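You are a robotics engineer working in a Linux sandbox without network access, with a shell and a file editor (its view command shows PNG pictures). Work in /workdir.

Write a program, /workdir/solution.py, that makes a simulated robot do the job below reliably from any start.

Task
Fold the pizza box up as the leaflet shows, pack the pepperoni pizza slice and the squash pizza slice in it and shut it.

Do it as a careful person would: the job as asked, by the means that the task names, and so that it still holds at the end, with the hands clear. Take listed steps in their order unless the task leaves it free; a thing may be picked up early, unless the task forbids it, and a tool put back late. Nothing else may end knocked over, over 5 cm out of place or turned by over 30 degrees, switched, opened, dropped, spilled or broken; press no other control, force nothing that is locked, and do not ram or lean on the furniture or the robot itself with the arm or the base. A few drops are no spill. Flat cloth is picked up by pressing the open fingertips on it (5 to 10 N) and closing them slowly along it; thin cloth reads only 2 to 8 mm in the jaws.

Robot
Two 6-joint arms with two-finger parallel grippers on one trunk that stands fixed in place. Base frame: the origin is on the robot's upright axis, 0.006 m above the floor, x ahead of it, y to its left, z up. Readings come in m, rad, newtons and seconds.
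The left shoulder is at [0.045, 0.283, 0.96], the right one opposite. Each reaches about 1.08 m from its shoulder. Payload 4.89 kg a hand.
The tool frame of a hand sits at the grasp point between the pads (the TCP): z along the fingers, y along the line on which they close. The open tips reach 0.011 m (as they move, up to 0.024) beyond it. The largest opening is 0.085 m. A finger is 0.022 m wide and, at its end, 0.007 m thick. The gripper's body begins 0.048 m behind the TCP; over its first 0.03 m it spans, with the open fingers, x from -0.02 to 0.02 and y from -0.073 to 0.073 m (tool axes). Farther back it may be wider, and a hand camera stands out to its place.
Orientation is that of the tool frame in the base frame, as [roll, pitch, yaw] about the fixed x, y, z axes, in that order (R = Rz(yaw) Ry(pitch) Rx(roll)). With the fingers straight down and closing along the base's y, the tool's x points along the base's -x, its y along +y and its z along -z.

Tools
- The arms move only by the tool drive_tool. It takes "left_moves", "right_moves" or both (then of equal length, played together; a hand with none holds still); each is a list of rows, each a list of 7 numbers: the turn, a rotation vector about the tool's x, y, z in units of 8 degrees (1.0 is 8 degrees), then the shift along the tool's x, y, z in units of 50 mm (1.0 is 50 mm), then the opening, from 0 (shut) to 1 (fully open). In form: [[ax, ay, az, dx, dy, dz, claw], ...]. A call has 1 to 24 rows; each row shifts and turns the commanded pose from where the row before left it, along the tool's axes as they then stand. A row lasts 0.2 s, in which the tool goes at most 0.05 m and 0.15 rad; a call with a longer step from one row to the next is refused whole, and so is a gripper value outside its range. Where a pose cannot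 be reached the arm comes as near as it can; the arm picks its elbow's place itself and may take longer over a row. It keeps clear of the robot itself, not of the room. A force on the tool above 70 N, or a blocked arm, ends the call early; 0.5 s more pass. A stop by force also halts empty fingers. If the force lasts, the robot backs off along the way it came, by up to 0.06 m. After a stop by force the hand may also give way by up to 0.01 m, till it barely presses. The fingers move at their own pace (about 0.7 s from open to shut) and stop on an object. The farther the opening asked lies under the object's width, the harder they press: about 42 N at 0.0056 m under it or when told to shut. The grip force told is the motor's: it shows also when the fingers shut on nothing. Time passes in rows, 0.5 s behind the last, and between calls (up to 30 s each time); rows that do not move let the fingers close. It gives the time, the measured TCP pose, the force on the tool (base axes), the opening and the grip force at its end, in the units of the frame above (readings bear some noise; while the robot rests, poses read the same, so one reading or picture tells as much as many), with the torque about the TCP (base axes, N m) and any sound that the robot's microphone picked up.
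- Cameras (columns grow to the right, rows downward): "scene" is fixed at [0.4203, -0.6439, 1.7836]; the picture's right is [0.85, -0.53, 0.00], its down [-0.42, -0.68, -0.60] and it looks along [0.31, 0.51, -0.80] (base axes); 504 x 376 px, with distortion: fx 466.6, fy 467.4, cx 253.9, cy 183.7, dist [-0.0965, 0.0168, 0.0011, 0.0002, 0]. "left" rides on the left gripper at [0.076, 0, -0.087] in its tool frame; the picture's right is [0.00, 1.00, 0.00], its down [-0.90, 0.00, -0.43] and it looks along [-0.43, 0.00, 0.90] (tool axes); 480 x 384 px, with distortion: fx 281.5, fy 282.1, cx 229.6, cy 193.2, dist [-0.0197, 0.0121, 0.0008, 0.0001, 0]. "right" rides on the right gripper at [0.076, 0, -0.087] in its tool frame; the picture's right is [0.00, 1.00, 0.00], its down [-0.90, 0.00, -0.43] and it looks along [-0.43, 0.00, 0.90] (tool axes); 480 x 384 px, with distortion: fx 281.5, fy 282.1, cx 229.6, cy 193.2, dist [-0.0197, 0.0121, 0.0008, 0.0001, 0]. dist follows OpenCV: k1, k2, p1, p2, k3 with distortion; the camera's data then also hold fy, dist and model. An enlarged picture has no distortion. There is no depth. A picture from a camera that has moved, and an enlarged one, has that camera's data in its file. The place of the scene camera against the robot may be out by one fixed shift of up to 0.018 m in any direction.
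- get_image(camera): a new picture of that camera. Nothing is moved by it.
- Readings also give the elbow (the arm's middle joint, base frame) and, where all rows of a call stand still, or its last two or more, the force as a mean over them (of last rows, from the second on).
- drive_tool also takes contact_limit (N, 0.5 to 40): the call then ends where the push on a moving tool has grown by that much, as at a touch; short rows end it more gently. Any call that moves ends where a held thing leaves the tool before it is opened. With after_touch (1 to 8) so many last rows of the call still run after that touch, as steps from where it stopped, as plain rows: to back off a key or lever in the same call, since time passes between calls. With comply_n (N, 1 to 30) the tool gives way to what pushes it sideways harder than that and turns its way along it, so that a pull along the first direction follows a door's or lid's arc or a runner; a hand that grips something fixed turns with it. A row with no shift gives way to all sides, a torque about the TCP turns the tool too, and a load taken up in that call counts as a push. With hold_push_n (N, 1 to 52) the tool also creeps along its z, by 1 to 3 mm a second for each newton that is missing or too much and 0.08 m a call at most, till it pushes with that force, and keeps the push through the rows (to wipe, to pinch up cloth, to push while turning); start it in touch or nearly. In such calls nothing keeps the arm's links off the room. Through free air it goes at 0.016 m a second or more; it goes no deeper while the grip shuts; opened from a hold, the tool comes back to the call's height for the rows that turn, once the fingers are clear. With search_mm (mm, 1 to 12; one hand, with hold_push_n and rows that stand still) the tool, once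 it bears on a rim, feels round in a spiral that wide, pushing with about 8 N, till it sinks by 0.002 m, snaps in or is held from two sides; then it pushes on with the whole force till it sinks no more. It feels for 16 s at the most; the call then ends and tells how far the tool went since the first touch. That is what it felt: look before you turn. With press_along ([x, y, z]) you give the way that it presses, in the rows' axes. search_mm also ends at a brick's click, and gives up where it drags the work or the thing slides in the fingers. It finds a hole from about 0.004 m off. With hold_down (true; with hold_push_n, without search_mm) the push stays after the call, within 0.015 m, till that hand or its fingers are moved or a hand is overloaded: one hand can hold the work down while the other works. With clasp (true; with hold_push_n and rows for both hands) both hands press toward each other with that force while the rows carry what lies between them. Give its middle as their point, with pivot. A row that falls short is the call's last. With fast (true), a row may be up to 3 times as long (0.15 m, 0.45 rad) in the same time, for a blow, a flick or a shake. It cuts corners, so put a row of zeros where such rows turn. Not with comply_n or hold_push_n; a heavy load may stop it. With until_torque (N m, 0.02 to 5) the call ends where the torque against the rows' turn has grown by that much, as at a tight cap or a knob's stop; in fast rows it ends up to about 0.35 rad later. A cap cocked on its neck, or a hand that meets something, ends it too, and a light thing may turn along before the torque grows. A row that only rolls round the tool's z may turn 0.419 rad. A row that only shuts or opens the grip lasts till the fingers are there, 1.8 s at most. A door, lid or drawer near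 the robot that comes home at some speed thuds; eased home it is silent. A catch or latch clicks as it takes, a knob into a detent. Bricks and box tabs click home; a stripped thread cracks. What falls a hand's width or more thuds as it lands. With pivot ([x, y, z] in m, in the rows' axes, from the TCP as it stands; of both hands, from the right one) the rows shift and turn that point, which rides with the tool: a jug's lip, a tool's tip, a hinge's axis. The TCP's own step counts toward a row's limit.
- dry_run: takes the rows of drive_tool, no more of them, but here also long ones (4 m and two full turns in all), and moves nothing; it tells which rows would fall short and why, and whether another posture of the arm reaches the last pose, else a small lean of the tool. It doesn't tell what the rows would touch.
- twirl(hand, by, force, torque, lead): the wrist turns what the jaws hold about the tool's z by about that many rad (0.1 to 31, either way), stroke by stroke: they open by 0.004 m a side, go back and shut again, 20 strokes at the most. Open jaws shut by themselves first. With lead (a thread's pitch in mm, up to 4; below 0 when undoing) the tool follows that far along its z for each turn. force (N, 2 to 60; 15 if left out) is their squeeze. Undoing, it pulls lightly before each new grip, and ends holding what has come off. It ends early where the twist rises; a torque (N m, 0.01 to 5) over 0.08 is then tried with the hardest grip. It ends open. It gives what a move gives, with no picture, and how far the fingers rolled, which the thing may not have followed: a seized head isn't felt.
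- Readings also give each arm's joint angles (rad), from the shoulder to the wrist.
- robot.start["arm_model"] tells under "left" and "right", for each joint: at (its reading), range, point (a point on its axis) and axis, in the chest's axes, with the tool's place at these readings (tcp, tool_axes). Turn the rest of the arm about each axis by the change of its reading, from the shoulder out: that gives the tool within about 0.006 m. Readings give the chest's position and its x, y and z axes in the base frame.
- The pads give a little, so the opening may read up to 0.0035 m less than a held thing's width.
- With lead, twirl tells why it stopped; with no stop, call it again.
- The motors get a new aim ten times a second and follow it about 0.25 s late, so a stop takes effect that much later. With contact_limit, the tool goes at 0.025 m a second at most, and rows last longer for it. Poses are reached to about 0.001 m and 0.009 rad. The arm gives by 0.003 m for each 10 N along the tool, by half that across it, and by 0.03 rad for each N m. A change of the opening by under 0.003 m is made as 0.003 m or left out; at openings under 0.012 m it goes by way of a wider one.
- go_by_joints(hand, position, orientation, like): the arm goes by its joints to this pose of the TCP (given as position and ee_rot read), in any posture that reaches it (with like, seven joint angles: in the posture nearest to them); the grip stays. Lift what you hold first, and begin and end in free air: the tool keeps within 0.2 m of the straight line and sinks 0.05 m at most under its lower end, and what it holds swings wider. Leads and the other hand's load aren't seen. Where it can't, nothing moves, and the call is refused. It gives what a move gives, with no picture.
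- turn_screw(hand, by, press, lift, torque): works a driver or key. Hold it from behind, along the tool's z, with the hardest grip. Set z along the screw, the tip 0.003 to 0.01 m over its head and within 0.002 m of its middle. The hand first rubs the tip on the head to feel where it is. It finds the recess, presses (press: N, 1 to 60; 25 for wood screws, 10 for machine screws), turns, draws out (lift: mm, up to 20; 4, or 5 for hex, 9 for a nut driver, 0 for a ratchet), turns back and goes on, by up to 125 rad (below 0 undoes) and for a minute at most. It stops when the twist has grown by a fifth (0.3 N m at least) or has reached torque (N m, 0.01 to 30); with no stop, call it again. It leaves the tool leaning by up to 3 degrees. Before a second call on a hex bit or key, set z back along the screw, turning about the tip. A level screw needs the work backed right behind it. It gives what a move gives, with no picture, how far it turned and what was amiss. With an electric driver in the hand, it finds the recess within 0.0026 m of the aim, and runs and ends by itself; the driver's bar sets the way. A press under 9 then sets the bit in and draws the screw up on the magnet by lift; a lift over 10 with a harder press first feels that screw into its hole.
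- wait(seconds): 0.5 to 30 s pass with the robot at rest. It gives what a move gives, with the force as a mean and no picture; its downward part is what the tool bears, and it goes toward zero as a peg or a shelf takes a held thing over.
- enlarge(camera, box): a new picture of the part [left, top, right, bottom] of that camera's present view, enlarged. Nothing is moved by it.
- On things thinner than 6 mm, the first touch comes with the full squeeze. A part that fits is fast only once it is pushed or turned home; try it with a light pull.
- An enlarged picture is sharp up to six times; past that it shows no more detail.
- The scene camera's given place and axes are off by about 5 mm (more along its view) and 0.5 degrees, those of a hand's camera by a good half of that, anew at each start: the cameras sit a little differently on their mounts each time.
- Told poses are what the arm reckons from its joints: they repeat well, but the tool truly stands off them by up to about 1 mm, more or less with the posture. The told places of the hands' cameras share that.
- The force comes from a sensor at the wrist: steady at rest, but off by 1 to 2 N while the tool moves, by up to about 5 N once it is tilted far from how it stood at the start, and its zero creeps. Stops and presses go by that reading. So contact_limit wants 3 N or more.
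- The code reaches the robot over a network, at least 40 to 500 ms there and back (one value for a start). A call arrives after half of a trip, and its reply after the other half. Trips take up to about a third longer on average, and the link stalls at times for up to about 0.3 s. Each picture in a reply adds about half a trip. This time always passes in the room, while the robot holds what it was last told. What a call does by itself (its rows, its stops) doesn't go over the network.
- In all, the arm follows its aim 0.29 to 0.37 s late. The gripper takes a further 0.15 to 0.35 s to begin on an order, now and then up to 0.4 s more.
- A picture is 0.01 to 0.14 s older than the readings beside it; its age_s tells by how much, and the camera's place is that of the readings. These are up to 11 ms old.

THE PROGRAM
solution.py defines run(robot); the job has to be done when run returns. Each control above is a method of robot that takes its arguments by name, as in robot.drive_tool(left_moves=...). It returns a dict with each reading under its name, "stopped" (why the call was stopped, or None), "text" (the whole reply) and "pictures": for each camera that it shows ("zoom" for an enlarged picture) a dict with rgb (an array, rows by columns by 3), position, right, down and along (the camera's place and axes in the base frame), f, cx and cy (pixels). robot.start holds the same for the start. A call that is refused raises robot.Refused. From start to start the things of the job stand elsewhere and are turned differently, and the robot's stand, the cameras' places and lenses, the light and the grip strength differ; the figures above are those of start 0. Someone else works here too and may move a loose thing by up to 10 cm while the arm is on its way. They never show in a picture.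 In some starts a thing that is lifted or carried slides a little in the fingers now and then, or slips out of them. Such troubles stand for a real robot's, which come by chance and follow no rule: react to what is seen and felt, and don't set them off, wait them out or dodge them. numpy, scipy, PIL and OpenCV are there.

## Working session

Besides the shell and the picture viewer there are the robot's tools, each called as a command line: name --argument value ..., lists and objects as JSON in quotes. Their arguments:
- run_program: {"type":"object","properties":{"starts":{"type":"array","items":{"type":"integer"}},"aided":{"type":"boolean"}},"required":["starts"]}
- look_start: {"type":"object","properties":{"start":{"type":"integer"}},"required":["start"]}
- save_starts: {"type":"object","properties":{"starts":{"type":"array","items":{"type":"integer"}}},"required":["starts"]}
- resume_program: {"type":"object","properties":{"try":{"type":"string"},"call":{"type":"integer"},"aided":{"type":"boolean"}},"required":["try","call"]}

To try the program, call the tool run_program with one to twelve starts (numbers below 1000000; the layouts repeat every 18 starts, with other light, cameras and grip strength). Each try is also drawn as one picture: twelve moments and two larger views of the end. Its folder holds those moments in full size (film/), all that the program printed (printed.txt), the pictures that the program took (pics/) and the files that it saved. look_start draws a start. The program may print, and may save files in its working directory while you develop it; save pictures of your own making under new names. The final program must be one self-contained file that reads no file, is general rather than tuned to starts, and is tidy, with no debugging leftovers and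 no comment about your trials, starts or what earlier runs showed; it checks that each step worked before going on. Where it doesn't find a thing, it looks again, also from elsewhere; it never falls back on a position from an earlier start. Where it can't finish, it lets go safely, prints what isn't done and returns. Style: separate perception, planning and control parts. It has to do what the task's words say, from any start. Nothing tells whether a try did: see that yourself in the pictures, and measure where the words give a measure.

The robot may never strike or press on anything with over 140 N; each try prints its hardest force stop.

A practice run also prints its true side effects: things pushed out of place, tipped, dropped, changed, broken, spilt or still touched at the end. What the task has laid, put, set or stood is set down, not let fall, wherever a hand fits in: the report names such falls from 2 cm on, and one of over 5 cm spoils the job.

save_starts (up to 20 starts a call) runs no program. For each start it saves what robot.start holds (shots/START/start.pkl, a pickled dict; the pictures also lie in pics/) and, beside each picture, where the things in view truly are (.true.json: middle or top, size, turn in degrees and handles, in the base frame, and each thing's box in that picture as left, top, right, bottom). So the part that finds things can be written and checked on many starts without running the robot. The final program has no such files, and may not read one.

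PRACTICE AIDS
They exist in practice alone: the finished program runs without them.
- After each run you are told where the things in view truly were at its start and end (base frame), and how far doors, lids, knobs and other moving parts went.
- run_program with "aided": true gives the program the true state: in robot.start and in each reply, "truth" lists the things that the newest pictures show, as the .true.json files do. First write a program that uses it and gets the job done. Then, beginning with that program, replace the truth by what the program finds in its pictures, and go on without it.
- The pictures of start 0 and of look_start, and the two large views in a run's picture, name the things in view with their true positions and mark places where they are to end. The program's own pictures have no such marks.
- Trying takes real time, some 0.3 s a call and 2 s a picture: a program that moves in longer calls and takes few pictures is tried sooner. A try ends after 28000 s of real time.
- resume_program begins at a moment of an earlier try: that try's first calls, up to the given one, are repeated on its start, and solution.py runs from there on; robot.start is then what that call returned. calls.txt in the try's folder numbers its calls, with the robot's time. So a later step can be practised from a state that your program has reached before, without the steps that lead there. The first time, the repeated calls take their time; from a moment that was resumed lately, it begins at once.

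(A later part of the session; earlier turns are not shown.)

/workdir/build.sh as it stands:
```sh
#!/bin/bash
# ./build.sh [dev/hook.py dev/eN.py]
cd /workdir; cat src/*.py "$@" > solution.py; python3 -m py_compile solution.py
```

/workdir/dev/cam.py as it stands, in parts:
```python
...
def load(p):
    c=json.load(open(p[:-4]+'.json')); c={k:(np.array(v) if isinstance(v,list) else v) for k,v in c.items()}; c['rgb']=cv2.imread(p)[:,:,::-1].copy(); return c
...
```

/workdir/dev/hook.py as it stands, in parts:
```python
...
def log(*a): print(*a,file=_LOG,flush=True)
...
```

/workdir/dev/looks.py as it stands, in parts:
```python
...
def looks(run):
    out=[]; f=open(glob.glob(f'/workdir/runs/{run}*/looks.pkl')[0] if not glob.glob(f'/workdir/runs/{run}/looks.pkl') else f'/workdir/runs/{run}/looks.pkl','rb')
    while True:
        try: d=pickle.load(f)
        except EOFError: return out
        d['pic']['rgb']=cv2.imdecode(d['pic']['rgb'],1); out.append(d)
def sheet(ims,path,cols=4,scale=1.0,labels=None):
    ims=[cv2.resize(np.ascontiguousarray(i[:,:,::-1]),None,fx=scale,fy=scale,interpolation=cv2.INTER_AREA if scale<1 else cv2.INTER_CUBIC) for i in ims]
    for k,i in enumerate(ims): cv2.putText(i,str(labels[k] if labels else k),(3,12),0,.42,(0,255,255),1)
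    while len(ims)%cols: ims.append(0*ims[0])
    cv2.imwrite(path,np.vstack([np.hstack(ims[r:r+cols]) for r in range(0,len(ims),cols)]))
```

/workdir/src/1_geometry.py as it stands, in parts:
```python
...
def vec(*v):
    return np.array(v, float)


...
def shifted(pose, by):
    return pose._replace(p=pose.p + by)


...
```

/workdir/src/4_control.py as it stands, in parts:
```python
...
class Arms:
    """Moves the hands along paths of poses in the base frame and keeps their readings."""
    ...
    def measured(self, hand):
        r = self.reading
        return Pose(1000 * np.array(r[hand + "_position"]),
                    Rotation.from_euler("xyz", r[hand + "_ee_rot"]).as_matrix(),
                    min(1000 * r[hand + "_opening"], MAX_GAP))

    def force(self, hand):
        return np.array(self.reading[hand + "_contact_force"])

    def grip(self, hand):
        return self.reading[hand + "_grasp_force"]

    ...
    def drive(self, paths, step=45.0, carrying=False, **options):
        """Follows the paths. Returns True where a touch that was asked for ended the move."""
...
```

run_program --starts '[6,16,17]' --aided true

```text
start 6: the program ran to its end; ended at 700 s after 298 calls; force stops 1, the hardest at 78 N; side effects: slice pepperoni broken; picture: runs/038_start6/film.png
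truly, at the start (base frame, m): pizza box middle [0.752, 0.1, 0.734], turned -1.0 degrees; pepperoni pizza slice middle [0.839, -0.316, 0.752], turned 46.0 degrees; pizza box inside top [0.752, 0.102, 0.736], turned -1.0 degrees; squash pizza slice middle [0.771, -0.242, 0.752], turned 39.0 degrees; pizza box left side middle [0.641, 0.102, 0.734], turned to 0.0 degrees (shut 90.0, open 0.0); pizza box left back ear middle [0.643, 0.217, 0.734], turned to 0.0 degrees (shut 90.0, open 0.0); pizza box left front ear middle [0.64, -0.016, 0.734], turned to -0.0 degrees (shut 90.0, open 0.0); pizza box back wall middle [0.753, 0.216, 0.734], turned to -0.0 degrees (shut 90.0, open 0.0); pizza box front wall middle [0.75, -0.015, 0.734], turned to -0.0 degrees (shut 90.0, open 0.0); pizza box left lid wing middle [0.654, 0.331, 0.734], turned to 0.0 degrees (shut 90.0, open 0.0); pizza box wall top middle [0.75, -0.043, 0.734], turned to -0.0 degrees (shut 90.0, open 0.0); pizza box inner wall middle [0.749, -0.07, 0.734], turned to 0.0 degrees (shut 90.0, open 0.0); serving board middle [0.805, -0.279, 0.738], turned 42.0 degrees; pizza box lid middle [0.755, 0.327, 0.734], turned to 0.0 degrees (shut 90.0, open 0.0); pizza box right side middle [0.862, 0.099, 0.734], turned to 0.0 degrees (shut 90.0, open 0.0)
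truly, at the end (base frame, m): pizza box middle [0.622, 0.081, 0.734], turned -7.0 degrees; pepperoni pizza slice middle [0.657, 0.074, 0.745], turned 83.0 degrees; pizza box inside top [0.622, 0.082, 0.736], turned -7.0 degrees; squash pizza slice middle [0.589, 0.083, 0.745], turned 83.0 degrees; pizza box lid flap middle [0.658, 0.383, 0.81], turned to 77.3 degrees (shut 90.0, open 0.0); pizza box left lid wing middle [0.569, 0.307, 0.792], turned to 98.2 degrees (shut 90.0, open 0.0); pizza box wall top middle [0.612, -0.007, 0.782], turned to 94.0 degrees (shut 90.0, open 0.0); pizza box front wall middle [0.611, -0.01, 0.758], turned to 89.4 degrees (shut 90.0, open 0.0); pizza box lid middle [0.648, 0.298, 0.773], turned to -15.7 degrees (shut 90.0, open 0.0); pizza box inner wall middle [0.612, -0.003, 0.758], turned to 85.2 degrees (shut 90.0, open 0.0); pizza box right lid wing middle [0.728, 0.288, 0.792], turned to 94.7 degrees (shut 90.0, open 0.0); pizza box left side middle [0.537, 0.091, 0.758], turned to 91.5 degrees (shut 90.0, open 0.0); pizza box right side middle [0.707, 0.071, 0.758], turned to 91.5 degrees (shut 90.0, open 0.0); pizza box back wall middle [0.635, 0.193, 0.745], turned to 27.2 degrees (shut 90.0, open 0.0); pizza box left back ear middle [0.574, 0.174, 0.757], turned to 92.9 degrees (shut 90.0, open 0.0); pizza box right back ear middle [0.691, 0.159, 0.757], turned to 95.6 degrees (shut 90.0, open 0.0)
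truly, parts that move: pizza box left side turns from 90 (shut) to 0 (open) degrees: 0 at the start, 0 to 158.7 on the way, 91.5 at the end; pizza box left back ear turns from 90 (shut) to 0 (open) degrees: 0 at the start, -71.7 to 160.8 on the way, 92.9 at the end; pizza box left front ear turns from 90 (shut) to 0 (open) degrees: -0 at the start, -71.7 to 145.9 on the way, 89.6 at the end; pizza box back wall turns from 90 (shut) to 0 (open) degrees: -0 at the start, -0 to 89.6 on the way, 27.2 at the end; pizza box front wall turns from 90 (shut) to 0 (open) degrees: -0 at the start, -0 to 90.5 on the way, 89.4 at the end; pizza box left lid wing turns from 90 (shut) to 0 (open) degrees: 0 at the start, 0 to 164.2 on the way, 98.2 at the end; pizza box wall top turns from 90 (shut) to 0 (open) degrees: -0 at the start, -3.5 to 97.6 on the way, 94 at the end; pizza box inner wall turns from 90 (shut) to 0 (open) degrees: 0 at the start, -2.6 to 109.5 on the way, 85.2 at the end
Gave up because stopped in row 4 (left hand): the force on the tool passed its limit at 78 N (the readings are from after the stop); the commanded pose is now the measured one. Not done: shut the lid; push the box back onto the table.

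start 16: the program ran to its end; ended at 648 s after 279 calls; force stops 0; side effects: none; picture: runs/038_start16/film.png
truly, at the start (base frame, m): pizza box middle [0.799, 0.129, 0.744], turned -12.0 degrees; pepperoni pizza slice middle [0.949, -0.234, 0.762], turned -47.0 degrees; pizza box inside top [0.799, 0.13, 0.745], turned -12.0 degrees; squash pizza slice middle [1.027, -0.172, 0.762], turned -54.0 degrees; pizza box left side middle [0.691, 0.151, 0.744], turned to 0.0 degrees (shut 90.0, open 0.0); pizza box left back ear middle [0.714, 0.264, 0.744], turned to 0.0 degrees (shut 90.0, open 0.0); pizza box left front ear middle [0.667, 0.036, 0.744], turned to -0.0 degrees (shut 90.0, open 0.0); pizza box left lid wing middle [0.747, 0.374, 0.744], turned to 0.0 degrees (shut 90.0, open 0.0); pizza box back wall middle [0.823, 0.242, 0.744], turned to -0.0 degrees (shut 90.0, open 0.0); pizza box front wall middle [0.776, 0.015, 0.744], turned to -0.0 degrees (shut 90.0, open 0.0); pizza box wall top middle [0.77, -0.012, 0.744], turned to -0.0 degrees (shut 90.0, open 0.0); pizza box inner wall middle [0.764, -0.038, 0.744], turned to 0.0 degrees (shut 90.0, open 0.0); pizza box lid middle [0.845, 0.35, 0.744], turned to 0.0 degrees (shut 90.0, open 0.0)
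truly, at the end (base frame, m): pizza box middle [0.787, 0.107, 0.744], turned -3.0 degrees; pizza box lid middle [0.788, 0.114, 0.794], turned to 91.3 degrees (shut 90.0, open 0.0); pizza box wall top middle [0.782, 0.019, 0.791], turned to 92.3 degrees (shut 90.0, open 0.0); pizza box left lid wing middle [0.708, 0.115, 0.775], turned to 98.2 degrees (shut 90.0, open 0.0); pizza box lid flap middle [0.782, 0.027, 0.776], turned to 88.1 degrees (shut 90.0, open 0.0); pizza box left side middle [0.702, 0.112, 0.768], turned to 91.5 degrees (shut 90.0, open 0.0); pizza box inner wall middle [0.782, 0.022, 0.768], turned to 86.8 degrees (shut 90.0, open 0.0); pizza box front wall middle [0.782, 0.015, 0.768], turned to 89.4 degrees (shut 90.0, open 0.0); pizza box left back ear middle [0.734, 0.198, 0.767], turned to 91.6 degrees (shut 90.0, open 0.0); pizza box right lid wing middle [0.867, 0.106, 0.775], turned to 96.8 degrees (shut 90.0, open 0.0); pizza box back wall middle [0.793, 0.199, 0.768], turned to 87.4 degrees (shut 90.0, open 0.0); pizza box right side middle [0.873, 0.102, 0.768], turned to 91.4 degrees (shut 90.0, open 0.0); pizza box right back ear middle [0.851, 0.191, 0.767], turned to 91.8 degrees (shut 90.0, open 0.0)
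truly, parts that move: pizza box left side turns from 90 (shut) to 0 (open) degrees: 0 at the start, 0 to 158 on the way, 91.5 at the end; pizza box left back ear turns from 90 (shut) to 0 (open) degrees: 0 at the start, -69.5 to 160.7 on the way, 91.6 at the end; pizza box left front ear turns from 90 (shut) to 0 (open) degrees: -0 at the start, -69.5 to 148.4 on the way, 89.6 at the end; pizza box left lid wing turns from 90 (shut) to 0 (open) degrees: 0 at the start, 0 to 164 on the way, 98.2 at the end; pizza box back wall turns from 90 (shut) to 0 (open) degrees: -0 at the start, -0 to 90.6 on the way, 87.4 at the end; pizza box front wall turns from 90 (shut) to 0 (open) degrees: -0 at the start, -0 to 90.5 on the way, 89.4 at the end; pizza box wall top turns from 90 (shut) to 0 (open) degrees: -0 at the start, -4.4 to 97.8 on the way, 92.3 at the end; pizza box inner wall turns from 90 (shut) to 0 (open) degrees: 0 at the start, -3.7 to 109.1 on the way, 86.8 at the end
The box is folded, packed and shut.

start 17: the program ran to its end; ended at 439 s after 194 calls; force stops 0; side effects: none; picture: runs/038_start17/film.png
truly, at the start (base frame, m): pizza box middle [0.77, 0.101, 0.744], turned -152.0 degrees; pepperoni pizza slice middle [0.788, -0.427, 0.762], turned 52.0 degrees; pizza box inside top [0.77, 0.1, 0.745], turned -152.0 degrees; squash pizza slice middle [0.713, -0.361, 0.762], turned 45.0 degrees; pizza box right front ear middle [0.617, 0.153, 0.744], turned to -0.0 degrees (shut 90.0, open 0.0); pizza box inner wall middle [0.69, 0.252, 0.744], turned to 0.0 degrees (shut 90.0, open 0.0); pizza box wall top middle [0.703, 0.228, 0.744], turned to -0.0 degrees (shut 90.0, open 0.0); pizza box front wall middle [0.715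, 0.204, 0.744], turned to -0.0 degrees (shut 90.0, open 0.0); pizza box right side middle [0.672, 0.05, 0.744], turned to 0.0 degrees (shut 90.0, open 0.0); serving board middle [0.75, -0.394, 0.747], turned 48.0 degrees; pizza box left front ear middle [0.812, 0.257, 0.744], turned to -0.0 degrees (shut 90.0, open 0.0); pizza box right back ear middle [0.726, -0.052, 0.744], turned to 0.0 degrees (shut 90.0, open 0.0); pizza box right lid wing middle [0.788, -0.148, 0.744], turned to 0.0 degrees (shut 90.0, open 0.0); pizza box left side middle [0.867, 0.153, 0.744], turned to 0.0 degrees (shut 90.0, open 0.0); pizza box back wall middle [0.824, -0.001, 0.744], turned to -0.0 degrees (shut 90.0, open 0.0)
truly, at the end (base frame, m): pizza box middle [0.606, 0.105, 0.744], turned 178.0 degrees; pepperoni pizza slice middle [0.788, -0.427, 0.762], turned 52.0 degrees; pizza box inside top [0.606, 0.103, 0.745], turned 178.0 degrees; squash pizza slice middle [0.713, -0.361, 0.762], turned 45.0 degrees; pizza box inner wall middle [0.61, 0.214, 0.804], turned to 81.0 degrees (shut 90.0, open 0.0); pizza box wall top middle [0.611, 0.228, 0.784], turned to 1.1 degrees (shut 90.0, open 0.0); pizza box lid flap middle [0.592, -0.227, 0.749], turned to 0.0 degrees (shut 90.0, open 0.0); pizza box right front ear middle [0.553, 0.196, 0.767], turned to 88.6 degrees (shut 90.0, open 0.0); pizza box front wall middle [0.61, 0.211, 0.763], turned to 51.4 degrees (shut 90.0, open 0.0); pizza box left front ear middle [0.666, 0.191, 0.767], turned to 88.6 degrees (shut 90.0, open 0.0); pizza box right lid wing middle [0.496, -0.12, 0.748], turned to -0.0 degrees (shut 90.0, open 0.0); pizza box lid middle [0.597, -0.121, 0.748], turned to -2.4 degrees (shut 90.0, open 0.0);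 pizza box right side middle [0.52, 0.108, 0.768], turned to 91.9 degrees (shut 90.0, open 0.0); pizza box left lid wing middle [0.697, -0.128, 0.748], turned to 1.3 degrees (shut 90.0, open 0.0); pizza box left side middle [0.691, 0.101, 0.768], turned to 91.9 degrees (shut 90.0, open 0.0); serving board middle [0.75, -0.394, 0.747], turned 48.0 degrees
truly, parts that move: pizza box right front ear turns from 90 (shut) to 0 (open) degrees: -0 at the start, -69.6 to 146.5 on the way, 88.6 at the end; pizza box inner wall turns from 90 (shut) to 0 (open) degrees: 0 at the start, -5.1 to 137.2 on the way, 81 at the end; pizza box wall top turns from 90 (shut) to 0 (open) degrees: -0 at the start, -6.2 to 10.9 on the way, 1.1 at the end; pizza box front wall turns from 90 (shut) to 0 (open) degrees: -0 at the start, -0 to 90.6 on the way, 51.4 at the end; pizza box right side turns from 90 (shut) to 0 (open) degrees: 0 at the start, 0 to 158.1 on the way, 91.9 at the end; pizza box left front ear turns from 90 (shut) to 0 (open) degrees: -0 at the start, -73.3 to 149.8 on the way, 88.6 at the end; pizza box right back ear turns from 90 (shut) to 0 (open) degrees: 0 at the start, -69.5 to 156.3 on the way, 89.9 at the end; pizza box right lid wing turns from 90 (shut) to 0 (open) degrees: 0 at the start, 0 to 0 on the way, -0 at the end
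Gave up because the inner wall does not come down. Not done: roll the front wall over the ears; fold up the far wing; fold up the near wing; fold up the lid's flap; raise the back wall; pack the pepperoni slice; pack the squash slice; shut the lid; push the box back onto the table.
```

```bash
cd /workdir; cut -c1-190 runs/038_start6/log.txt
```

```text
0 run piz[752,100,734,-1,0] pep[839,-316,752,46,0] squ[771,-242,752,39,0]
== 0 find the blank call 0 t 0.0
19 survey R[-3,-1,8]
== 1 slide the blank to the table's edge call 19 t 34.8
  look err [ 3.2 -0.9  0.6]
30 push piz[640,85,734,5,0] L[3,-1,6] R[1,1,4]
31 push piz[612,82,734,6,0] L[2,0,6]
== 2 fold up the far side call 35 t 62.0
38 hold R[-3,-3,21]
40 swing_by_rim LS5 RS44 BW15 RW4 piz[637,85,797,6,45]
41 swing_by_rim LS8 RS52 BW22 piz[652,86,812,6,58] L[-4,-3,-1]
43 start_far_flap LS1 RS19 FW3 BW7 RW2 piz[615,83,762,6,19]
45 hold RS22 FW1 piz[610,83,734,5,0]
47 hold R[-1,0,18]
51 fold_long_flap RS142 RF-14 RB-14 BW3 piz[608,83,734,7,0] L[14,3,8]
52 sink RS146 RF-26 RB-26 L[4,3,16]
53 sink RF-30 RB-30 L[2,2,18]
54 sink RS151 RF-42 RB-42 L[0,1,19]
55 sink RS158 RF-70 RB-70 L[-1,2,16]
56 fold_long_flap RF-73 RB-73
57 fold_long_flap RS94 RF-39 RB-39
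== 3 fold up the near side call 59 t 130.1
62 swing_by_rim LS143 LF-17 LB-17 piz[613,84,734,5,0] L[-16,0,12]
63 sink LS149 LF-35 LB-35 L[-7,1,16]
64 sink LS155 LF-59 LB-59 L[-3,1,13]
65 sink LS158 LF-70 LB-70 L[-2,0,13]
66 fold_long_flap LF-72 LB-72
67 fold_long_flap LS94 LF-39 LB-39
== 4 fold in the back ears call 69 t 155.4
72 fold_ears RS84 RB165 piz[610,84,734,6,0]
74 fold_ears RB96
76 fold_ears LS85 LB161 piz[613,84,734,4,0]
78 fold_ears LB93
== 5 fold in the front ears call 80 t 188.3
81 fly piz[611,84,734,3,0]
84 hold L[-1,-1,17]
88 fold_ears RS88 RF147
89 fold_ears RS86
90 fold_ears RF84
92 fold_ears LS89 LF146
94 fold_ears LF84
  look err [ 0.5 -1.7  0.3] nfe 93/84
== 6 roll the front wall over the ears call 96 t 235.4
99 swing_by_rim LS87 LF89 RF89 FW86 WT-3 IW-2 R[-3,-4,0]
101 raise_end_wall LF84 RF84 FW47 WT1 IW1
103 straighten_sid LS92 LF88
105 straighten_sid RS92 RF88
107 roll_over FW90 WT65 IW13
108 roll_over WT69 IW34 grip 53.6/1.9
109 roll_over WT72 IW45 grip 48.8/2.0
110 roll_over FW88 WT85 IW48
111 roll_over WT95 IW51 grip 34.0/1.9
112 roll_over WT98 IW55
113 roll_over WT77 IW91 R[-4,-1,7] grip 18.1/21.8
114 roll_over FW90 WT71 IW110 R[-1,-2,6] grip 9.6/20.9
115 roll_over R[-1,0,8] grip 9.6/21.2
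116 roll_over WT75 IW104
119 seat_tabs WT91 IW88 R[-10,-2,31] >>heard: click, click
== 7 fold up the far wing call 124 t 302.1
126 hold piz[611,84,736,3,1]
127 hold piz[611,84,738,3,2] L[0,0,20]
129 swing_by_rim LW3 RW55 piz[656,87,810,3,59]
131 start_far_flap RW16 piz[612,86,764,3,17]
132 fly RW22 piz[606,86,734,2,0]
134 hold piz[606,86,736,2,1]
135 hold piz[606,86,740,2,3] R[0,1,18]
  look err [ 2.8 -0.1  0.4]
139 fold_long_flap RW148 L[5,0,3]
140 sink RW157 L[-1,0,6]
141 sink RW160 L[0,0,6]
143 fold_long_flap RW95
  look err [ 3.1 -0.4  0.4]
== 8 fold up the near wing call 145 t 364.1
  look err [ 3.1 -0.8  0.4]
148 swing_by_rim LW154
149 sink LW159 L[0,-1,5]
150 sink LW162 L[1,-1,5]
152 fold_long_flap LW96
  look err [ 4.5 -1.   0.7] nw 91/96
156 swing_by_rim LW154
157 sink LW160 L[1,0,4]
158 sink LW164 L[1,-1,4]
160 fold_long_flap LW98
  look err [ 3.8 -1.1  0.5]
== 9 fold up the lid's flap call 162 t 409.2
164 hold piz[605,86,734,2,0]
165 hold piz[605,86,737,2,2]
166 hold piz[605,86,740,2,3] R[2,1,21]
168 swing_by_rim FL134
170 fold_flap FL78
172 fly piz[605,86,734,2,0]
  look err [ 2.4 -2.6  0.3] f 70/77
== 10 raise the back wall call 174 t 442.3
176 hold R[0,1,18]
178 swing_by_rim BW89 LD-30 piz[607,85,734,1,0] L[-7,7,0]
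180 raise_end_wall BW35 LD-14
182 fly piz[605,85,734,1,0]
  look err [ 2.5 -2.6  0.2] bw 25/35
== 11 pack the pepperoni slice call 184 t 475.2
  look err [ 2.5 -2.6  0.2] bw 25/35
194 take >>stopped in row 20 (right hand): the force on the tool changed by as much as was asked; the commanded pose now lies on the row's line, as far along as the tool got
198 take grip 47.4/2.2 >>stopped in row 3 (right hand): the held thing left the tool; the commanded pose is now the measured one
200 carry pep[839,-316,761,47,0]
201 carry pep[641,88,804,91,0]
202 carry pep[642,87,757,91,0]
204 carry pep[641,82,746,91,0]
  look err [ 2.2 -2.6  0.4] bw 25/35
== 12 pack the squash slice call 209 t 517.5
  look err [ 2.2 -2.6  0.4] bw 25/35
219 take >>stopped in row 20 (right hand): the force on the tool changed by as much as was asked; the commanded pose now lies on the row's line, as far along as the tool got
223 take grip 47.4/3.3
224 carry squ[771,-242,760,40,0] grip 47.4/2.6
225 carry squ[574,84,755,91,0] grip 47.4/3.4
227 carry squ[574,82,745,91,0] grip 47.4/3.6
  look err [ 2.2 -3.   0.4] bw 25/35
== 13 shut the lid call 232 t 556.3
  look err [ 2.2 -3.   0.4] bw 25/35 l -1/-14
236 swing_by_rim BW30 piz[612,83,734,-2,0] pep[647,78,745,88,0] squ[579,82,745,88,0]
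242 prop_back_wall BW27 LD-16
251 shut WT94 IW85 R[-3,0,17]
  look err [ 2.3 -3.1  0.2] bw 1/27 l 21/-16
TROUBLE the lid does not stay down
  look err [ 2.8 -2.6  0.2]
  look err [ 2.5 -3.1  0.2] bw 1/27 l 21/-16
265 swing_by_rim piz[622,81,734,-7,0] pep[656,74,745,83,0] squ[589,83,745,83,0]
280 shut R[-4,0,18]
  look err [ 1.7 -2.7  0.2] bw -1/27 l 22/-16
TROUBLE the lid does not stay down
  look err [ 3.  -2.6  0.4]
  look err [ 2.6 -2.6  0.4] bw -1/27 l 22/-16
294 swing_by_rim >>stops so far: 1, the hardest at 78 N >>stopped in row 4 (left hand): the force on the tool passed its limit at 78 N (the readings are from after the stop); the commanded p
TROUBLE stopped in row 4 (left hand): the force on the tool passed its limit at 78 N (the readings are from after the stop); the commanded pose is now the measured one
295 withdraw >>stops so far: 1, the hardest at 78 N
296 withdraw >>stops so far: 1, the hardest at 78 N
297 fly >>stops so far: 1, the hardest at 78 N
298 fly >>stops so far: 1, the hardest at 78 N
```

```bash
cd /workdir && cut -c1-190 runs/038_start16/log.txt | awk '/== 6/,0' | grep -v "sink\|fold_long"; echo; cut -c1-190 runs/038_start17/log.txt | awk '/== 5/,0' | head -60
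```

```text
== 6 roll the front wall over the ears call 96 t 228.2
99 swing_by_rim LF89 RF89 FW87 WT-4 IW-4 R[-1,-4,0]
101 raise_end_wall LF85 RF84 FW47 WT1 IW1
103 straighten_sid LS92 LF88
105 straighten_sid RS92 RF88 piz[698,116,744,4,0]
107 roll_over FW90 WT66 IW13 R[1,-4,3]
108 roll_over WT70 IW33 R[1,-2,4] grip 53.7/2.0
109 roll_over WT72 IW45
110 roll_over FW88 WT89
111 roll_over WT97 IW48 grip 33.9/1.6
112 roll_over IW56
113 roll_over WT82 IW84 R[1,1,6] grip 20.1/15.2
114 roll_over FW90 WT71 IW109 R[0,-4,7] grip 9.3/25.2
115 roll_over R[0,1,8] grip 9.3/25.4
116 roll_over WT76 IW103
119 seat_tabs WT92 IW87 R[-8,-2,33] >>heard: click, click
== 7 fold up the far wing call 124 t 292.4
127 hold LD-0 RW-0 piz[698,116,747,4,2] L[0,-1,20]
129 swing_by_rim LW3 RW55 piz[743,119,820,4,60]
131 start_far_flap RW17 piz[699,117,774,3,17]
132 fly LD-2 RW23 piz[693,118,744,3,0]
135 hold LD0 piz[693,118,748,3,3] R[2,-2,19]
== 8 fold up the near wing call 152 t 371.6
155 swing_by_rim LW154 L[-3,1,3]
162 swing_by_rim LW156
  look err [-0.2 -0.1  0. ] nw 93/97
169 swing_by_rim LW157
== 9 fold up the lid's flap call 174 t 431.9
176 hold piz[692,118,744,3,0]
177 hold piz[692,118,746,3,1]
178 hold piz[692,118,748,3,3] R[2,-3,20]
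180 swing_by_rim FL136 L[0,4,1]
182 fold_flap FL78
184 fly piz[692,118,744,3,0]
  look err [ 0.8 -1.  -0.3] f 70/78
== 10 raise the back wall call 186 t 463.3
188 hold R[1,-1,18]
190 swing_by_rim BW85 LD-18 piz[695,116,744,2,0] L[-6,7,-1]
192 raise_end_wall BW34 LD-7
194 fly piz[693,117,744,2,0]
  look err [ 0.8 -1.1 -0. ] bw 28/34
== 11 pack the pepperoni slice call 196 t 494.9
  look err [ 0.8 -1.1 -0. ] bw 28/34
206 take >>stopped in row 20 (right hand): the force on the tool changed by as much as was asked; the commanded pose now lies on the row's line, as far along as the tool got
210 take grip 47.7/2.8
211 carry pep[949,-234,769,-48,0] grip 47.1/2.1
212 carry pep[748,9,813,92,0] grip 47.1/2.1
213 carry pep[729,118,765,92,0] grip 47.1/2.9
215 carry pep[729,113,755,92,0] grip 47.7/2.8
216 carry piz[696,116,744,2,0] pep[732,113,755,92,0]
  look err [ 0.9 -0.9  0.2] bw 28/33
== 12 pack the squash slice call 220 t 533.7
  look err [ 0.9 -0.9  0.2] bw 29/33
228 reach_for squ[955,-222,762,-55,0]
236 take >>stopped in row 18 (right hand): the force on the tool changed by as much as was asked; the commanded pose now lies on the row's line, as far along as the tool got
240 take grip 47.1/3.5
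241 carry squ[955,-222,769,-55,0] grip 46.8/2.6
242 carry squ[740,-19,814,92,0] grip 46.8/2.9
243 carry squ[662,114,765,92,0] grip 46.8/2.8
245 carry squ[661,113,755,92,0] grip 46.8/3.2
  look err [ 1.  -1.3 -0.1] bw 29/33
== 13 shut the lid call 250 t 585.6
  look err [ 1.  -1.3 -0.1] bw 28/33 l -1/-7
254 swing_by_rim BW91 LD9 piz[711,112,744,-3,0] pep[745,106,755,86,0] squ[675,114,755,87,0]
255 swing_by_rim LD67 piz[715,112,744,-4,0] pep[749,106,755,86,0] squ[679,114,755,86,0]
258 lower_lid LD70
261 prop_back_wall L[4,0,-1]
262 shut BW88 LD73 FL83
263 shut LD75 FL101
264 shut LD79
265 shut LD84 FL96
266 shut LD87 FL92 piz[716,113,744,-2,0]
267 shut LD91 FL89
269 shut RB93 R[-4,-2,17]
270 shut BW90
273 fly BW87
  look err [ 1.2  0.9 -1.4] l 104/91
== 14 push the box back onto the table call 274 t 635.7
276 push_back piz[787,107,744,-3,0] pep[821,100,755,85,0] squ[751,108,755,86,0]

== 5 fold in the front ears call 82 t 185.3
86 hold R[-2,-3,18]
90 fold_ears LS88 LF150
92 fold_ears LF86
94 fold_ears RS89 RF146
96 fold_ears RS87 RF84
== 6 roll the front wall over the ears call 98 t 232.1
101 swing_by_rim LF90 RF90 FW89 WT-6 IW-5 L[-2,4,-4]
103 raise_end_wall LF86 RF84 FW42 WT0 IW0
105 straighten_sid RS92 RF88
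107 straighten_sid LS92 LF88
109 roll_over FW77 WT10 IW12 L[-9,8,27] grip 72.8/4.1
110 roll_over FW57 WT1 IW61 piz[607,100,744,178,0] L[-6,18,25] grip 73.1/4.4
111 roll_over FW54 WT4 IW66 L[-7,19,28] grip 73.9/3.8
112 roll_over FW52 WT8 IW69 L[-4,17,26] grip 74.5/3.7
113 roll_over FW54 WT11 IW71 L[-4,15,25] grip 74.5/3.3
114 roll_over FW60 IW75 L[-2,10,20] grip 73.9/4.0
115 roll_over FW64 IW110 L[0,0,6] grip 73.6/6.3
116 roll_over L[1,-4,4] grip 73.9/6.2
117 roll_over FW61 L[2,-4,3] grip 73.9/6.1
118 roll_over L[1,-3,3] grip 73.1/5.7
119 roll_over grip 72.0/7.7
120 roll_over WT9 L[2,-1,6] grip 74.5/8.0
121 roll_over L[2,-2,4] grip 74.5/7.3
122 roll_over FW49 WT1 IW66 piz[606,102,744,178,0] >>stopped in row 2 (left hand): the held thing left the tool; the commanded pose is now the measured one
123 roll_over IW69
TROUBLE the inner wall does not come down
124 withdraw IW66
133 hold R[-1,-3,19]
  look err [ 3.2  1.1 -0.1] fw 72/49
137 straighten_sid piz[608,102,744,177,0]
141 roll_over FW85 WT5 IW92 L[-2,0,5]
142 roll_over FW83 WT7 IW109 L[-1,0,4] grip 60.5/3.2
143 roll_over FW81 IW117 L[-1,0,6] grip 58.8/3.1
144 roll_over IW120 L[-1,-2,8] grip 59.6/3.5
145 roll_over FW83 IW122 L[-2,-3,9] grip 61.3/4.9
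146 roll_over FW88 IW131 grip 59.6/3.7
147 roll_over LF90 RF90 FW90 WT10 IW133 L[-1,2,4] grip 60.8/4.0
148 roll_over IW135 grip 60.5/3.3
149 roll_over L[1,-5,2] grip 60.8/3.6
150 roll_over FW88 WT8 IW133 L[1,-6,-1] grip 62.7/4.9
151 roll_over IW130 L[2,-5,0] grip 64.4/6.3
152 roll_over IW137 L[2,-5,3] grip 60.8/2.7
153 roll_over L[2,-5,2] grip 60.8/3.4
154 roll_over RF88 FW51 WT1 IW81 piz[606,105,744,178,0] >>stopped in row 2 (left hand): the held thing left the tool; the commanded pose is now the measured one
TROUBLE the inner wall does not come down
  LOST
167 hold R[2,-2,19]
  look err [3.2 1.4 0. ] fw 73/51
171 straighten_sid piz[608,104,744,177,0]
175 roll_over FW85 WT4 IW92 L[-3,1,4]
176 roll_over IW111 L[-2,0,7]
177 roll_over FW83 IW121 L[-1,0,4] grip 58.5/2.7
178 roll_over WT6 IW124 L[-1,-1,6] grip 58.5/2.7
179 roll_over FW85 IW127 L[-1,-4,7] grip 58.8/3.4
180 roll_over FW90 IW132 L[1,0,4] grip 58.5/2.6
181 roll_over RF90 WT10 IW130 L[1,5,4] grip 62.4/4.1
182 roll_over IW133 grip 61.9/3.7
183 roll_over L[0,-5,2] grip 62.4/3.6
184 roll_over FW87 WT8 IW131 L[1,-5,0] grip 64.7/4.8
```

```bash
cd /workdir
cat dev/looks.py; python3 - <<'P'
import pickle
f=open('runs/038_start6/looks.pkl','rb')
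while True:
    try: d=pickle.load(f)
    except EOFError: break
    if 185<d['n']<260: print(d['n'],d['tag'],{k:v for k,v in d['slices']['pepperoni'].items() if k not in('name',)} if d['n'] in (196,208,255) else '')
P
ls runs/038_start6 runs/038_start6/film; sed -n 195,206p runs/038_start6/calls.txt | cut -c1-250
```

```text
import pickle,cv2,numpy as np,glob
def looks(run):
    out=[]; f=open(glob.glob(f'/workdir/runs/{run}*/looks.pkl')[0] if not glob.glob(f'/workdir/runs/{run}/looks.pkl') else f'/workdir/runs/{run}/looks.pkl','rb')
    while True:
        try: d=pickle.load(f)
        except EOFError: return out
        d['pic']['rgb']=cv2.imdecode(d['pic']['rgb'],1); out.append(d)
def sheet(ims,path,cols=4,scale=1.0,labels=None):
    ims=[cv2.resize(np.ascontiguousarray(i[:,:,::-1]),None,fx=scale,fy=scale,interpolation=cv2.INTER_AREA if scale<1 else cv2.INTER_CUBIC) for i in ims]
    for k,i in enumerate(ims): cv2.putText(i,str(labels[k] if labels else k),(3,12),0,.42,(0,255,255),1)
    while len(ims)%cols: ims.append(0*ims[0])
    cv2.imwrite(path,np.vstack([np.hstack(ims[r:r+cols]) for r in range(0,len(ims),cols)]))
186 pack/packed 
188 pack/take/reach_for/locate/spot 
190 pack/take/reach_for/locate/spot 
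192 pack/take/reach_for/spot 
196 pack/take {'centre': [0.839, -0.316, 0.752], 'size': [0.125, 0.054, 0.02], 'yaw': 46.0, 'tilt': 0, 'foot_top_z': [0.743, 0.762], 't': 196}
203 pack/carry 
208 pack/packed/look {'centre': [0.642, 0.082, 0.745], 'size': [0.125, 0.054, 0.02], 'yaw': 91.0, 'tilt': 0, 'foot_top_z': [0.736, 0.755], 't': 208}
209 pack/packed 
210 pack/packed/look 
211 pack/packed 
213 pack/take/reach_for/locate/spot 
215 pack/take/reach_for/locate/spot 
217 pack/take/reach_for/spot 
221 pack/take 
226 pack/carry 
231 pack/packed/look 
232 pack/packed 
233 shut/lid_slope/look 
239 shut/lower_lid 
256 shut/lid_slope/look 
runs/038_start6:
calls.txt
film
film.png
log.txt
looks.pkl
pics
printed.txt
solution.py
state0.pkl
state1.pkl
state10.pkl
state11.pkl
state12.pkl
state13.pkl
state2.pkl
state3.pkl
state4.pkl
state5.pkl
state6.pkl
state7.pkl
state8.pkl
state9.pkl

runs/038_start6/film:
00_0s.png
01_28s.png
02_54s.png
03_96s.png
04_125s.png
05_161s.png
06_209s.png
07_267s.png
08_336s.png
09_469s.png
10_585s.png
11_700s.png
195 493.3 s drive_tool
196 493.5 s get_image
197 495.6 s drive_tool
198 497.9 s drive_tool
199 499.3 s drive_tool
200 500.7 s drive_tool
201 506.3 s drive_tool
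202 507.7 s drive_tool
203 507.9 s get_image
204 510.0 s drive_tool
205 511.8 s drive_tool
206 513.6 s drive_tool
```

```bash
cd /workdir && python3 - <<'P'
import sys; sys.path.insert(0,'dev')
from looks import *
L=looks('038_start6'); M=looks('038_start16')
a=[d for d in L if d['n'] in (196,203,208,221,226,233)]+[d for d in M if d['tag'] in('pack/take','pack/carry')][:2]
for d in a:
    print(d['n'],d['tag'],np.round(d['own'][0],1),round(d['own'][2],1),np.round(np.degrees(np.arctan2(d['own'][1][1,0],d['own'][1][0,0])),1),[(v['centre'],v['size'],v['yaw']) for v in d['slices'].values()])
sheet([d['pic']['rgb'] for d in a],'v/a.png',4,0.8,[d['n'] for d in a])
P
```

```text
196 pack/take [ 839.1 -317.7  767.2] 78.4 -133.1 [([0.839, -0.316, 0.752], [0.125, 0.054, 0.02], 46.0), ([0.771, -0.242, 0.752], [0.125, 0.054, 0.02], 39.0)]
203 pack/carry [642.9  85.9 771. ] 47.4 -89.2 [([0.642, 0.087, 0.757], [0.125, 0.054, 0.02], 91.0), ([0.771, -0.242, 0.752], [0.125, 0.054, 0.02], 39.0)]
208 pack/packed/look [ 599.2   83.6 1014.5] 0.0 -179.1 [([0.642, 0.082, 0.745], [0.125, 0.054, 0.02], 91.0), ([0.771, -0.242, 0.752], [0.125, 0.054, 0.02], 39.0)]
221 pack/take [ 772.3 -243.5  767.7] 78.1 -140.0 [([0.642, 0.082, 0.745], [0.125, 0.054, 0.02], 91.0), ([0.771, -0.242, 0.752], [0.125, 0.054, 0.02], 39.0)]
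226 pack/carry [575.3  83.1 770.8] 47.4 -88.8 [([0.642, 0.082, 0.745], [0.125, 0.054, 0.02], 91.0), ([0.574, 0.084, 0.755], [0.125, 0.054, 0.02], 91.0)]
233 shut/lid_slope/look [ 600.5   82.8 1013.5] 0.0 -178.8 [([0.642, 0.082, 0.745], [0.125, 0.054, 0.02], 91.0), ([0.574, 0.082, 0.745], [0.125, 0.054, 0.02], 91.0)]
208 pack/take [ 947.5 -233.3  777.1] 78.3 132.4 [([0.949, -0.234, 0.762], [0.125, 0.054, 0.02], -47.0), ([1.027, -0.172, 0.762], [0.125, 0.054, 0.02], -54.0)]
214 pack/carry [729.6 115.6 780.6] 47.1 -88.2 [([0.729, 0.118, 0.765], [0.125, 0.054, 0.02], 92.0), ([1.027, -0.172, 0.762], [0.125, 0.054, 0.02], -54.0)]
```

View /workdir/v/a.png

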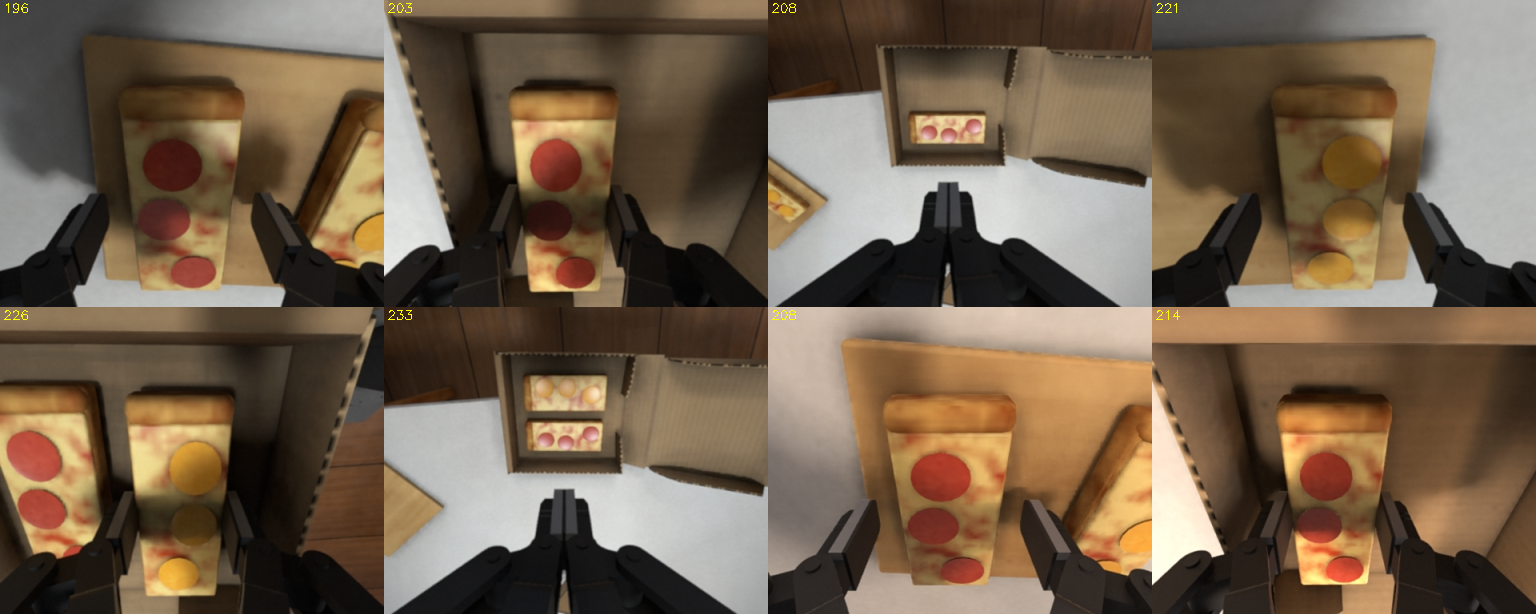

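```bash
cd /workdir && cat > /tmp/e1.py <<'E'
def _run(s):
    A=Arms(s); g=A.aim['right']
    A.drive({'right':[g._replace(gap=46.0)]*3}); log(A.measured('right').gap,A.grip('right'))
E
./build.sh dev/hook.py /tmp/e1.py
```

```text
(no output)
```

resume_program --try "038_start6" --call 197

```text
start 6: the program ran to its end; ended at 499 s after 2 calls; force stops 0; side effects: slice pepperoni broken; slice pepperoni is still touched; picture: runs/039_start6/film.png
truly, at the start (base frame, m): pizza box middle [0.752, 0.1, 0.734], turned -1.0 degrees; pepperoni pizza slice middle [0.839, -0.316, 0.752], turned 46.0 degrees; pizza box inside top [0.752, 0.102, 0.736], turned -1.0 degrees; squash pizza slice middle [0.771, -0.242, 0.752], turned 39.0 degrees; pizza box left side middle [0.641, 0.102, 0.734], turned to 0.0 degrees (shut 90.0, open 0.0); pizza box left back ear middle [0.643, 0.217, 0.734], turned to 0.0 degrees (shut 90.0, open 0.0); pizza box left front ear middle [0.64, -0.016, 0.734], turned to -0.0 degrees (shut 90.0, open 0.0); pizza box back wall middle [0.753, 0.216, 0.734], turned to -0.0 degrees (shut 90.0, open 0.0); pizza box front wall middle [0.75, -0.015, 0.734], turned to -0.0 degrees (shut 90.0, open 0.0); pizza box left lid wing middle [0.654, 0.331, 0.734], turned to 0.0 degrees (shut 90.0, open 0.0); pizza box wall top middle [0.75, -0.043, 0.734], turned to -0.0 degrees (shut 90.0, open 0.0); pizza box inner wall middle [0.749, -0.07, 0.734], turned to 0.0 degrees (shut 90.0, open 0.0); serving board middle [0.805, -0.279, 0.738], turned 42.0 degrees; pizza box lid middle [0.755, 0.327, 0.734], turned to 0.0 degrees (shut 90.0, open 0.0); pizza box right side middle [0.862, 0.099, 0.734], turned to 0.0 degrees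 (shut 90.0, open 0.0)
truly, at the end (base frame, m): pizza box middle [0.605, 0.085, 0.734], turned 1.0 degrees; pepperoni pizza slice middle [0.839, -0.316, 0.752], turned 47.0 degrees; pizza box inside top [0.605, 0.087, 0.736], turned 1.0 degrees; squash pizza slice middle [0.771, -0.242, 0.752], turned 39.0 degrees; serving board middle [0.805, -0.279, 0.738], turned 42.0 degrees; pizza box lid flap middle [0.601, 0.375, 0.844], turned to 77.4 degrees (shut 90.0, open 0.0); pizza box left lid wing middle [0.523, 0.292, 0.812], turned to 98.3 degrees (shut 90.0, open 0.0); pizza box lid middle [0.602, 0.297, 0.793], turned to -13.9 degrees (shut 90.0, open 0.0); pizza box right lid wing middle [0.683, 0.294, 0.812], turned to 94.8 degrees (shut 90.0, open 0.0); pizza box right front ear middle [0.662, -0.002, 0.757], turned to 89.6 degrees (shut 90.0, open 0.0); pizza box back wall middle [0.603, 0.197, 0.748], turned to 35.1 degrees (shut 90.0, open 0.0); pizza box left back ear middle [0.545, 0.171, 0.757], turned to 93.0 degrees (shut 90.0, open 0.0); pizza box front wall middle [0.606, -0.006, 0.758], turned to 89.4 degrees (shut 90.0, open 0.0); pizza box wall top middle [0.606, -0.003, 0.782], turned to 91.1 degrees (shut 90.0, open 0.0); pizza box inner wall middle [0.606, 0.001, 0.758], turned to 88.0 degrees (shut 90.0, open 0.0); pizza box right back ear middle [0.663, 0.172, 0.757], turned to 95.6 degrees (shut 90.0, open 0.0)
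truly, parts that move: pizza box left side turns from 90 (shut) to 0 (open) degrees: 0 at the start, 0 to 158.7 on the way, 91.5 at the end; pizza box left back ear turns from 90 (shut) to 0 (open) degrees: 0 at the start, -71.7 to 160.8 on the way, 93 at the end; pizza box left front ear turns from 90 (shut) to 0 (open) degrees: -0 at the start, -71.7 to 145.9 on the way, 89.6 at the end; pizza box back wall turns from 90 (shut) to 0 (open) degrees: -0 at the start, -0 to 89.6 on the way, 35.1 at the end; pizza box front wall turns from 90 (shut) to 0 (open) degrees: -0 at the start, -0 to 90.5 on the way, 89.4 at the end; pizza box left lid wing turns from 90 (shut) to 0 (open) degrees: 0 at the start, 0 to 164.2 on the way, 98.3 at the end; pizza box wall top turns from 90 (shut) to 0 (open) degrees: -0 at the start, -3.5 to 97.6 on the way, 91.1 at the end; pizza box inner wall turns from 90 (shut) to 0 (open) degrees: 0 at the start, -2.6 to 109.5 on the way, 88 at the end
```

```bash
cd /workdir && cat runs/039_start6/log.txt | cut -c1-150; cat > /tmp/e1.py <<'E'
def _run(s):
    VERBOSE[0]=False
    A=Arms(s); g=A.aim['right']; log(A.measured('right').gap,A.grip('right'))
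    for gap in (53.9,50.8,47.7,58,55,51.9,48.8):
        A.drive({'right':[g._replace(gap=gap)]*3}); log(gap,A.measured('right').gap,A.grip('right'),A.reading['stopped'],A.force('right'))
E
./build.sh dev/hook.py /tmp/e1.py
```

```text
1 _run grip 47.4/1.8 >>stopped in row 3 (right hand): the held thing left the tool; the commanded pose is now the measured one
47.4 1.5
```

resume_program --try "038_start6" --call 197

```text
start 6: the program ran to its end; ended at 507 s after 7 calls; force stops 0; side effects: slice pepperoni is still touched; picture: runs/040_start6/film.png
truly, at the start (base frame, m): pizza box middle [0.752, 0.1, 0.734], turned -1.0 degrees; pepperoni pizza slice middle [0.839, -0.316, 0.752], turned 46.0 degrees; pizza box inside top [0.752, 0.102, 0.736], turned -1.0 degrees; squash pizza slice middle [0.771, -0.242, 0.752], turned 39.0 degrees; pizza box left side middle [0.641, 0.102, 0.734], turned to 0.0 degrees (shut 90.0, open 0.0); pizza box left back ear middle [0.643, 0.217, 0.734], turned to 0.0 degrees (shut 90.0, open 0.0); pizza box left front ear middle [0.64, -0.016, 0.734], turned to -0.0 degrees (shut 90.0, open 0.0); pizza box back wall middle [0.753, 0.216, 0.734], turned to -0.0 degrees (shut 90.0, open 0.0); pizza box front wall middle [0.75, -0.015, 0.734], turned to -0.0 degrees (shut 90.0, open 0.0); pizza box left lid wing middle [0.654, 0.331, 0.734], turned to 0.0 degrees (shut 90.0, open 0.0); pizza box wall top middle [0.75, -0.043, 0.734], turned to -0.0 degrees (shut 90.0, open 0.0); pizza box inner wall middle [0.749, -0.07, 0.734], turned to 0.0 degrees (shut 90.0, open 0.0); serving board middle [0.805, -0.279, 0.738], turned 42.0 degrees; pizza box lid middle [0.755, 0.327, 0.734], turned to 0.0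 degrees (shut 90.0, open 0.0); pizza box right side middle [0.862, 0.099, 0.734], turned to 0.0 degrees (shut 90.0, open 0.0)
truly, at the end (base frame, m): pizza box middle [0.605, 0.085, 0.734], turned 1.0 degrees; pepperoni pizza slice middle [0.839, -0.316, 0.752], turned 47.0 degrees; pizza box inside top [0.605, 0.087, 0.736], turned 1.0 degrees; squash pizza slice middle [0.771, -0.242, 0.752], turned 39.0 degrees; serving board middle [0.805, -0.279, 0.738], turned 42.0 degrees; pizza box lid flap middle [0.601, 0.375, 0.844], turned to 77.4 degrees (shut 90.0, open 0.0); pizza box left lid wing middle [0.523, 0.292, 0.812], turned to 98.3 degrees (shut 90.0, open 0.0); pizza box lid middle [0.602, 0.297, 0.793], turned to -13.9 degrees (shut 90.0, open 0.0); pizza box right lid wing middle [0.683, 0.294, 0.812], turned to 94.8 degrees (shut 90.0, open 0.0); pizza box back wall middle [0.603, 0.197, 0.748], turned to 35.1 degrees (shut 90.0, open 0.0); pizza box left back ear middle [0.545, 0.171, 0.757], turned to 93.0 degrees (shut 90.0, open 0.0); pizza box front wall middle [0.606, -0.006, 0.758], turned to 89.4 degrees (shut 90.0, open 0.0); pizza box wall top middle [0.606, -0.003, 0.782], turned to 91.1 degrees (shut 90.0, open 0.0); pizza box right back ear middle [0.663, 0.172, 0.757], turned to 95.6 degrees (shut 90.0, open 0.0); pizza box right side middle [0.691, 0.086, 0.758], turned to 91.5 degrees (shut 90.0, open 0.0); pizza box leaflet middle [1.103, 0.039, 0.865], turned -69.0 degrees
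truly, parts that move: pizza box left side turns from 90 (shut) to 0 (open) degrees: 0 at the start, 0 to 0 on the way, 0 at the end; pizza box left back ear turns from 90 (shut) to 0 (open) degrees: 0 at the start, 0 to 93 on the way, 93 at the end; pizza box left front ear turns from 90 (shut) to 0 (open) degrees: -0 at the start, -0 to -0 on the way, -0 at the end; pizza box back wall turns from 90 (shut) to 0 (open) degrees: -0 at the start, -0 to 35.1 on the way, 35.1 at the end; pizza box front wall turns from 90 (shut) to 0 (open) degrees: -0 at the start, -0 to 89.4 on the way, 89.4 at the end; pizza box left lid wing turns from 90 (shut) to 0 (open) degrees: 0 at the start, 0 to 98.3 on the way, 98.3 at the end; pizza box wall top turns from 90 (shut) to 0 (open) degrees: -0 at the start, -0 to 91.1 on the way, 91.1 at the end; pizza box inner wall turns from 90 (shut) to 0 (open) degrees: 0 at the start, 0 to 0 on the way, 0 at the end
```

```bash
cd /workdir && cat runs/040_start6/log.txt | cut -c1-150
```

```text
57.3 0.0
53.9 54.4 0.2 None [-0.3  0.5 -1.1]
50.8 50.3 1.5 None [-0.3  0.3 -0.2]
47.7 48.099999999999994 2.5 None [-0.4  0.6 -0.6]
58 58.1 0.1 None [-0.2  0.3 -1. ]
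55 54.800000000000004 0.0 None [-0.4  0.4 -1. ]
51.9 52.2 1.0 None [-0.2  0.2 -0.6]
48.8 48.800000000000004 2.5 None [0.1 0.2 0.6]
```

```bash
cd /workdir; cat > /tmp/e1.py <<'E'
def _run(s):
    VERBOSE[0]=False
    A=Arms(s); g=A.aim['right']; out=[]
    for gap in (53,48,57)*6+(53,48):
        A.drive({'right':[g._replace(gap=gap)]}); out.append((gap,round(A.measured('right').gap,1),A.grip('right'),A.reading['stopped']))
    log(out)
    g=A.aim['right']
    for k in range(3):
        A.drive({'right':[shifted(g,60*Z),shifted(g,vec(-100,0,60)),shifted(g,60*Z)]},step=30); log(A.measured('right').gap,A.grip('right'),A.force('right'))
    A.drive({'right':[g]},step=10)
E
./build.sh dev/hook.py /tmp/e1.py
```

```text
(no output)
```

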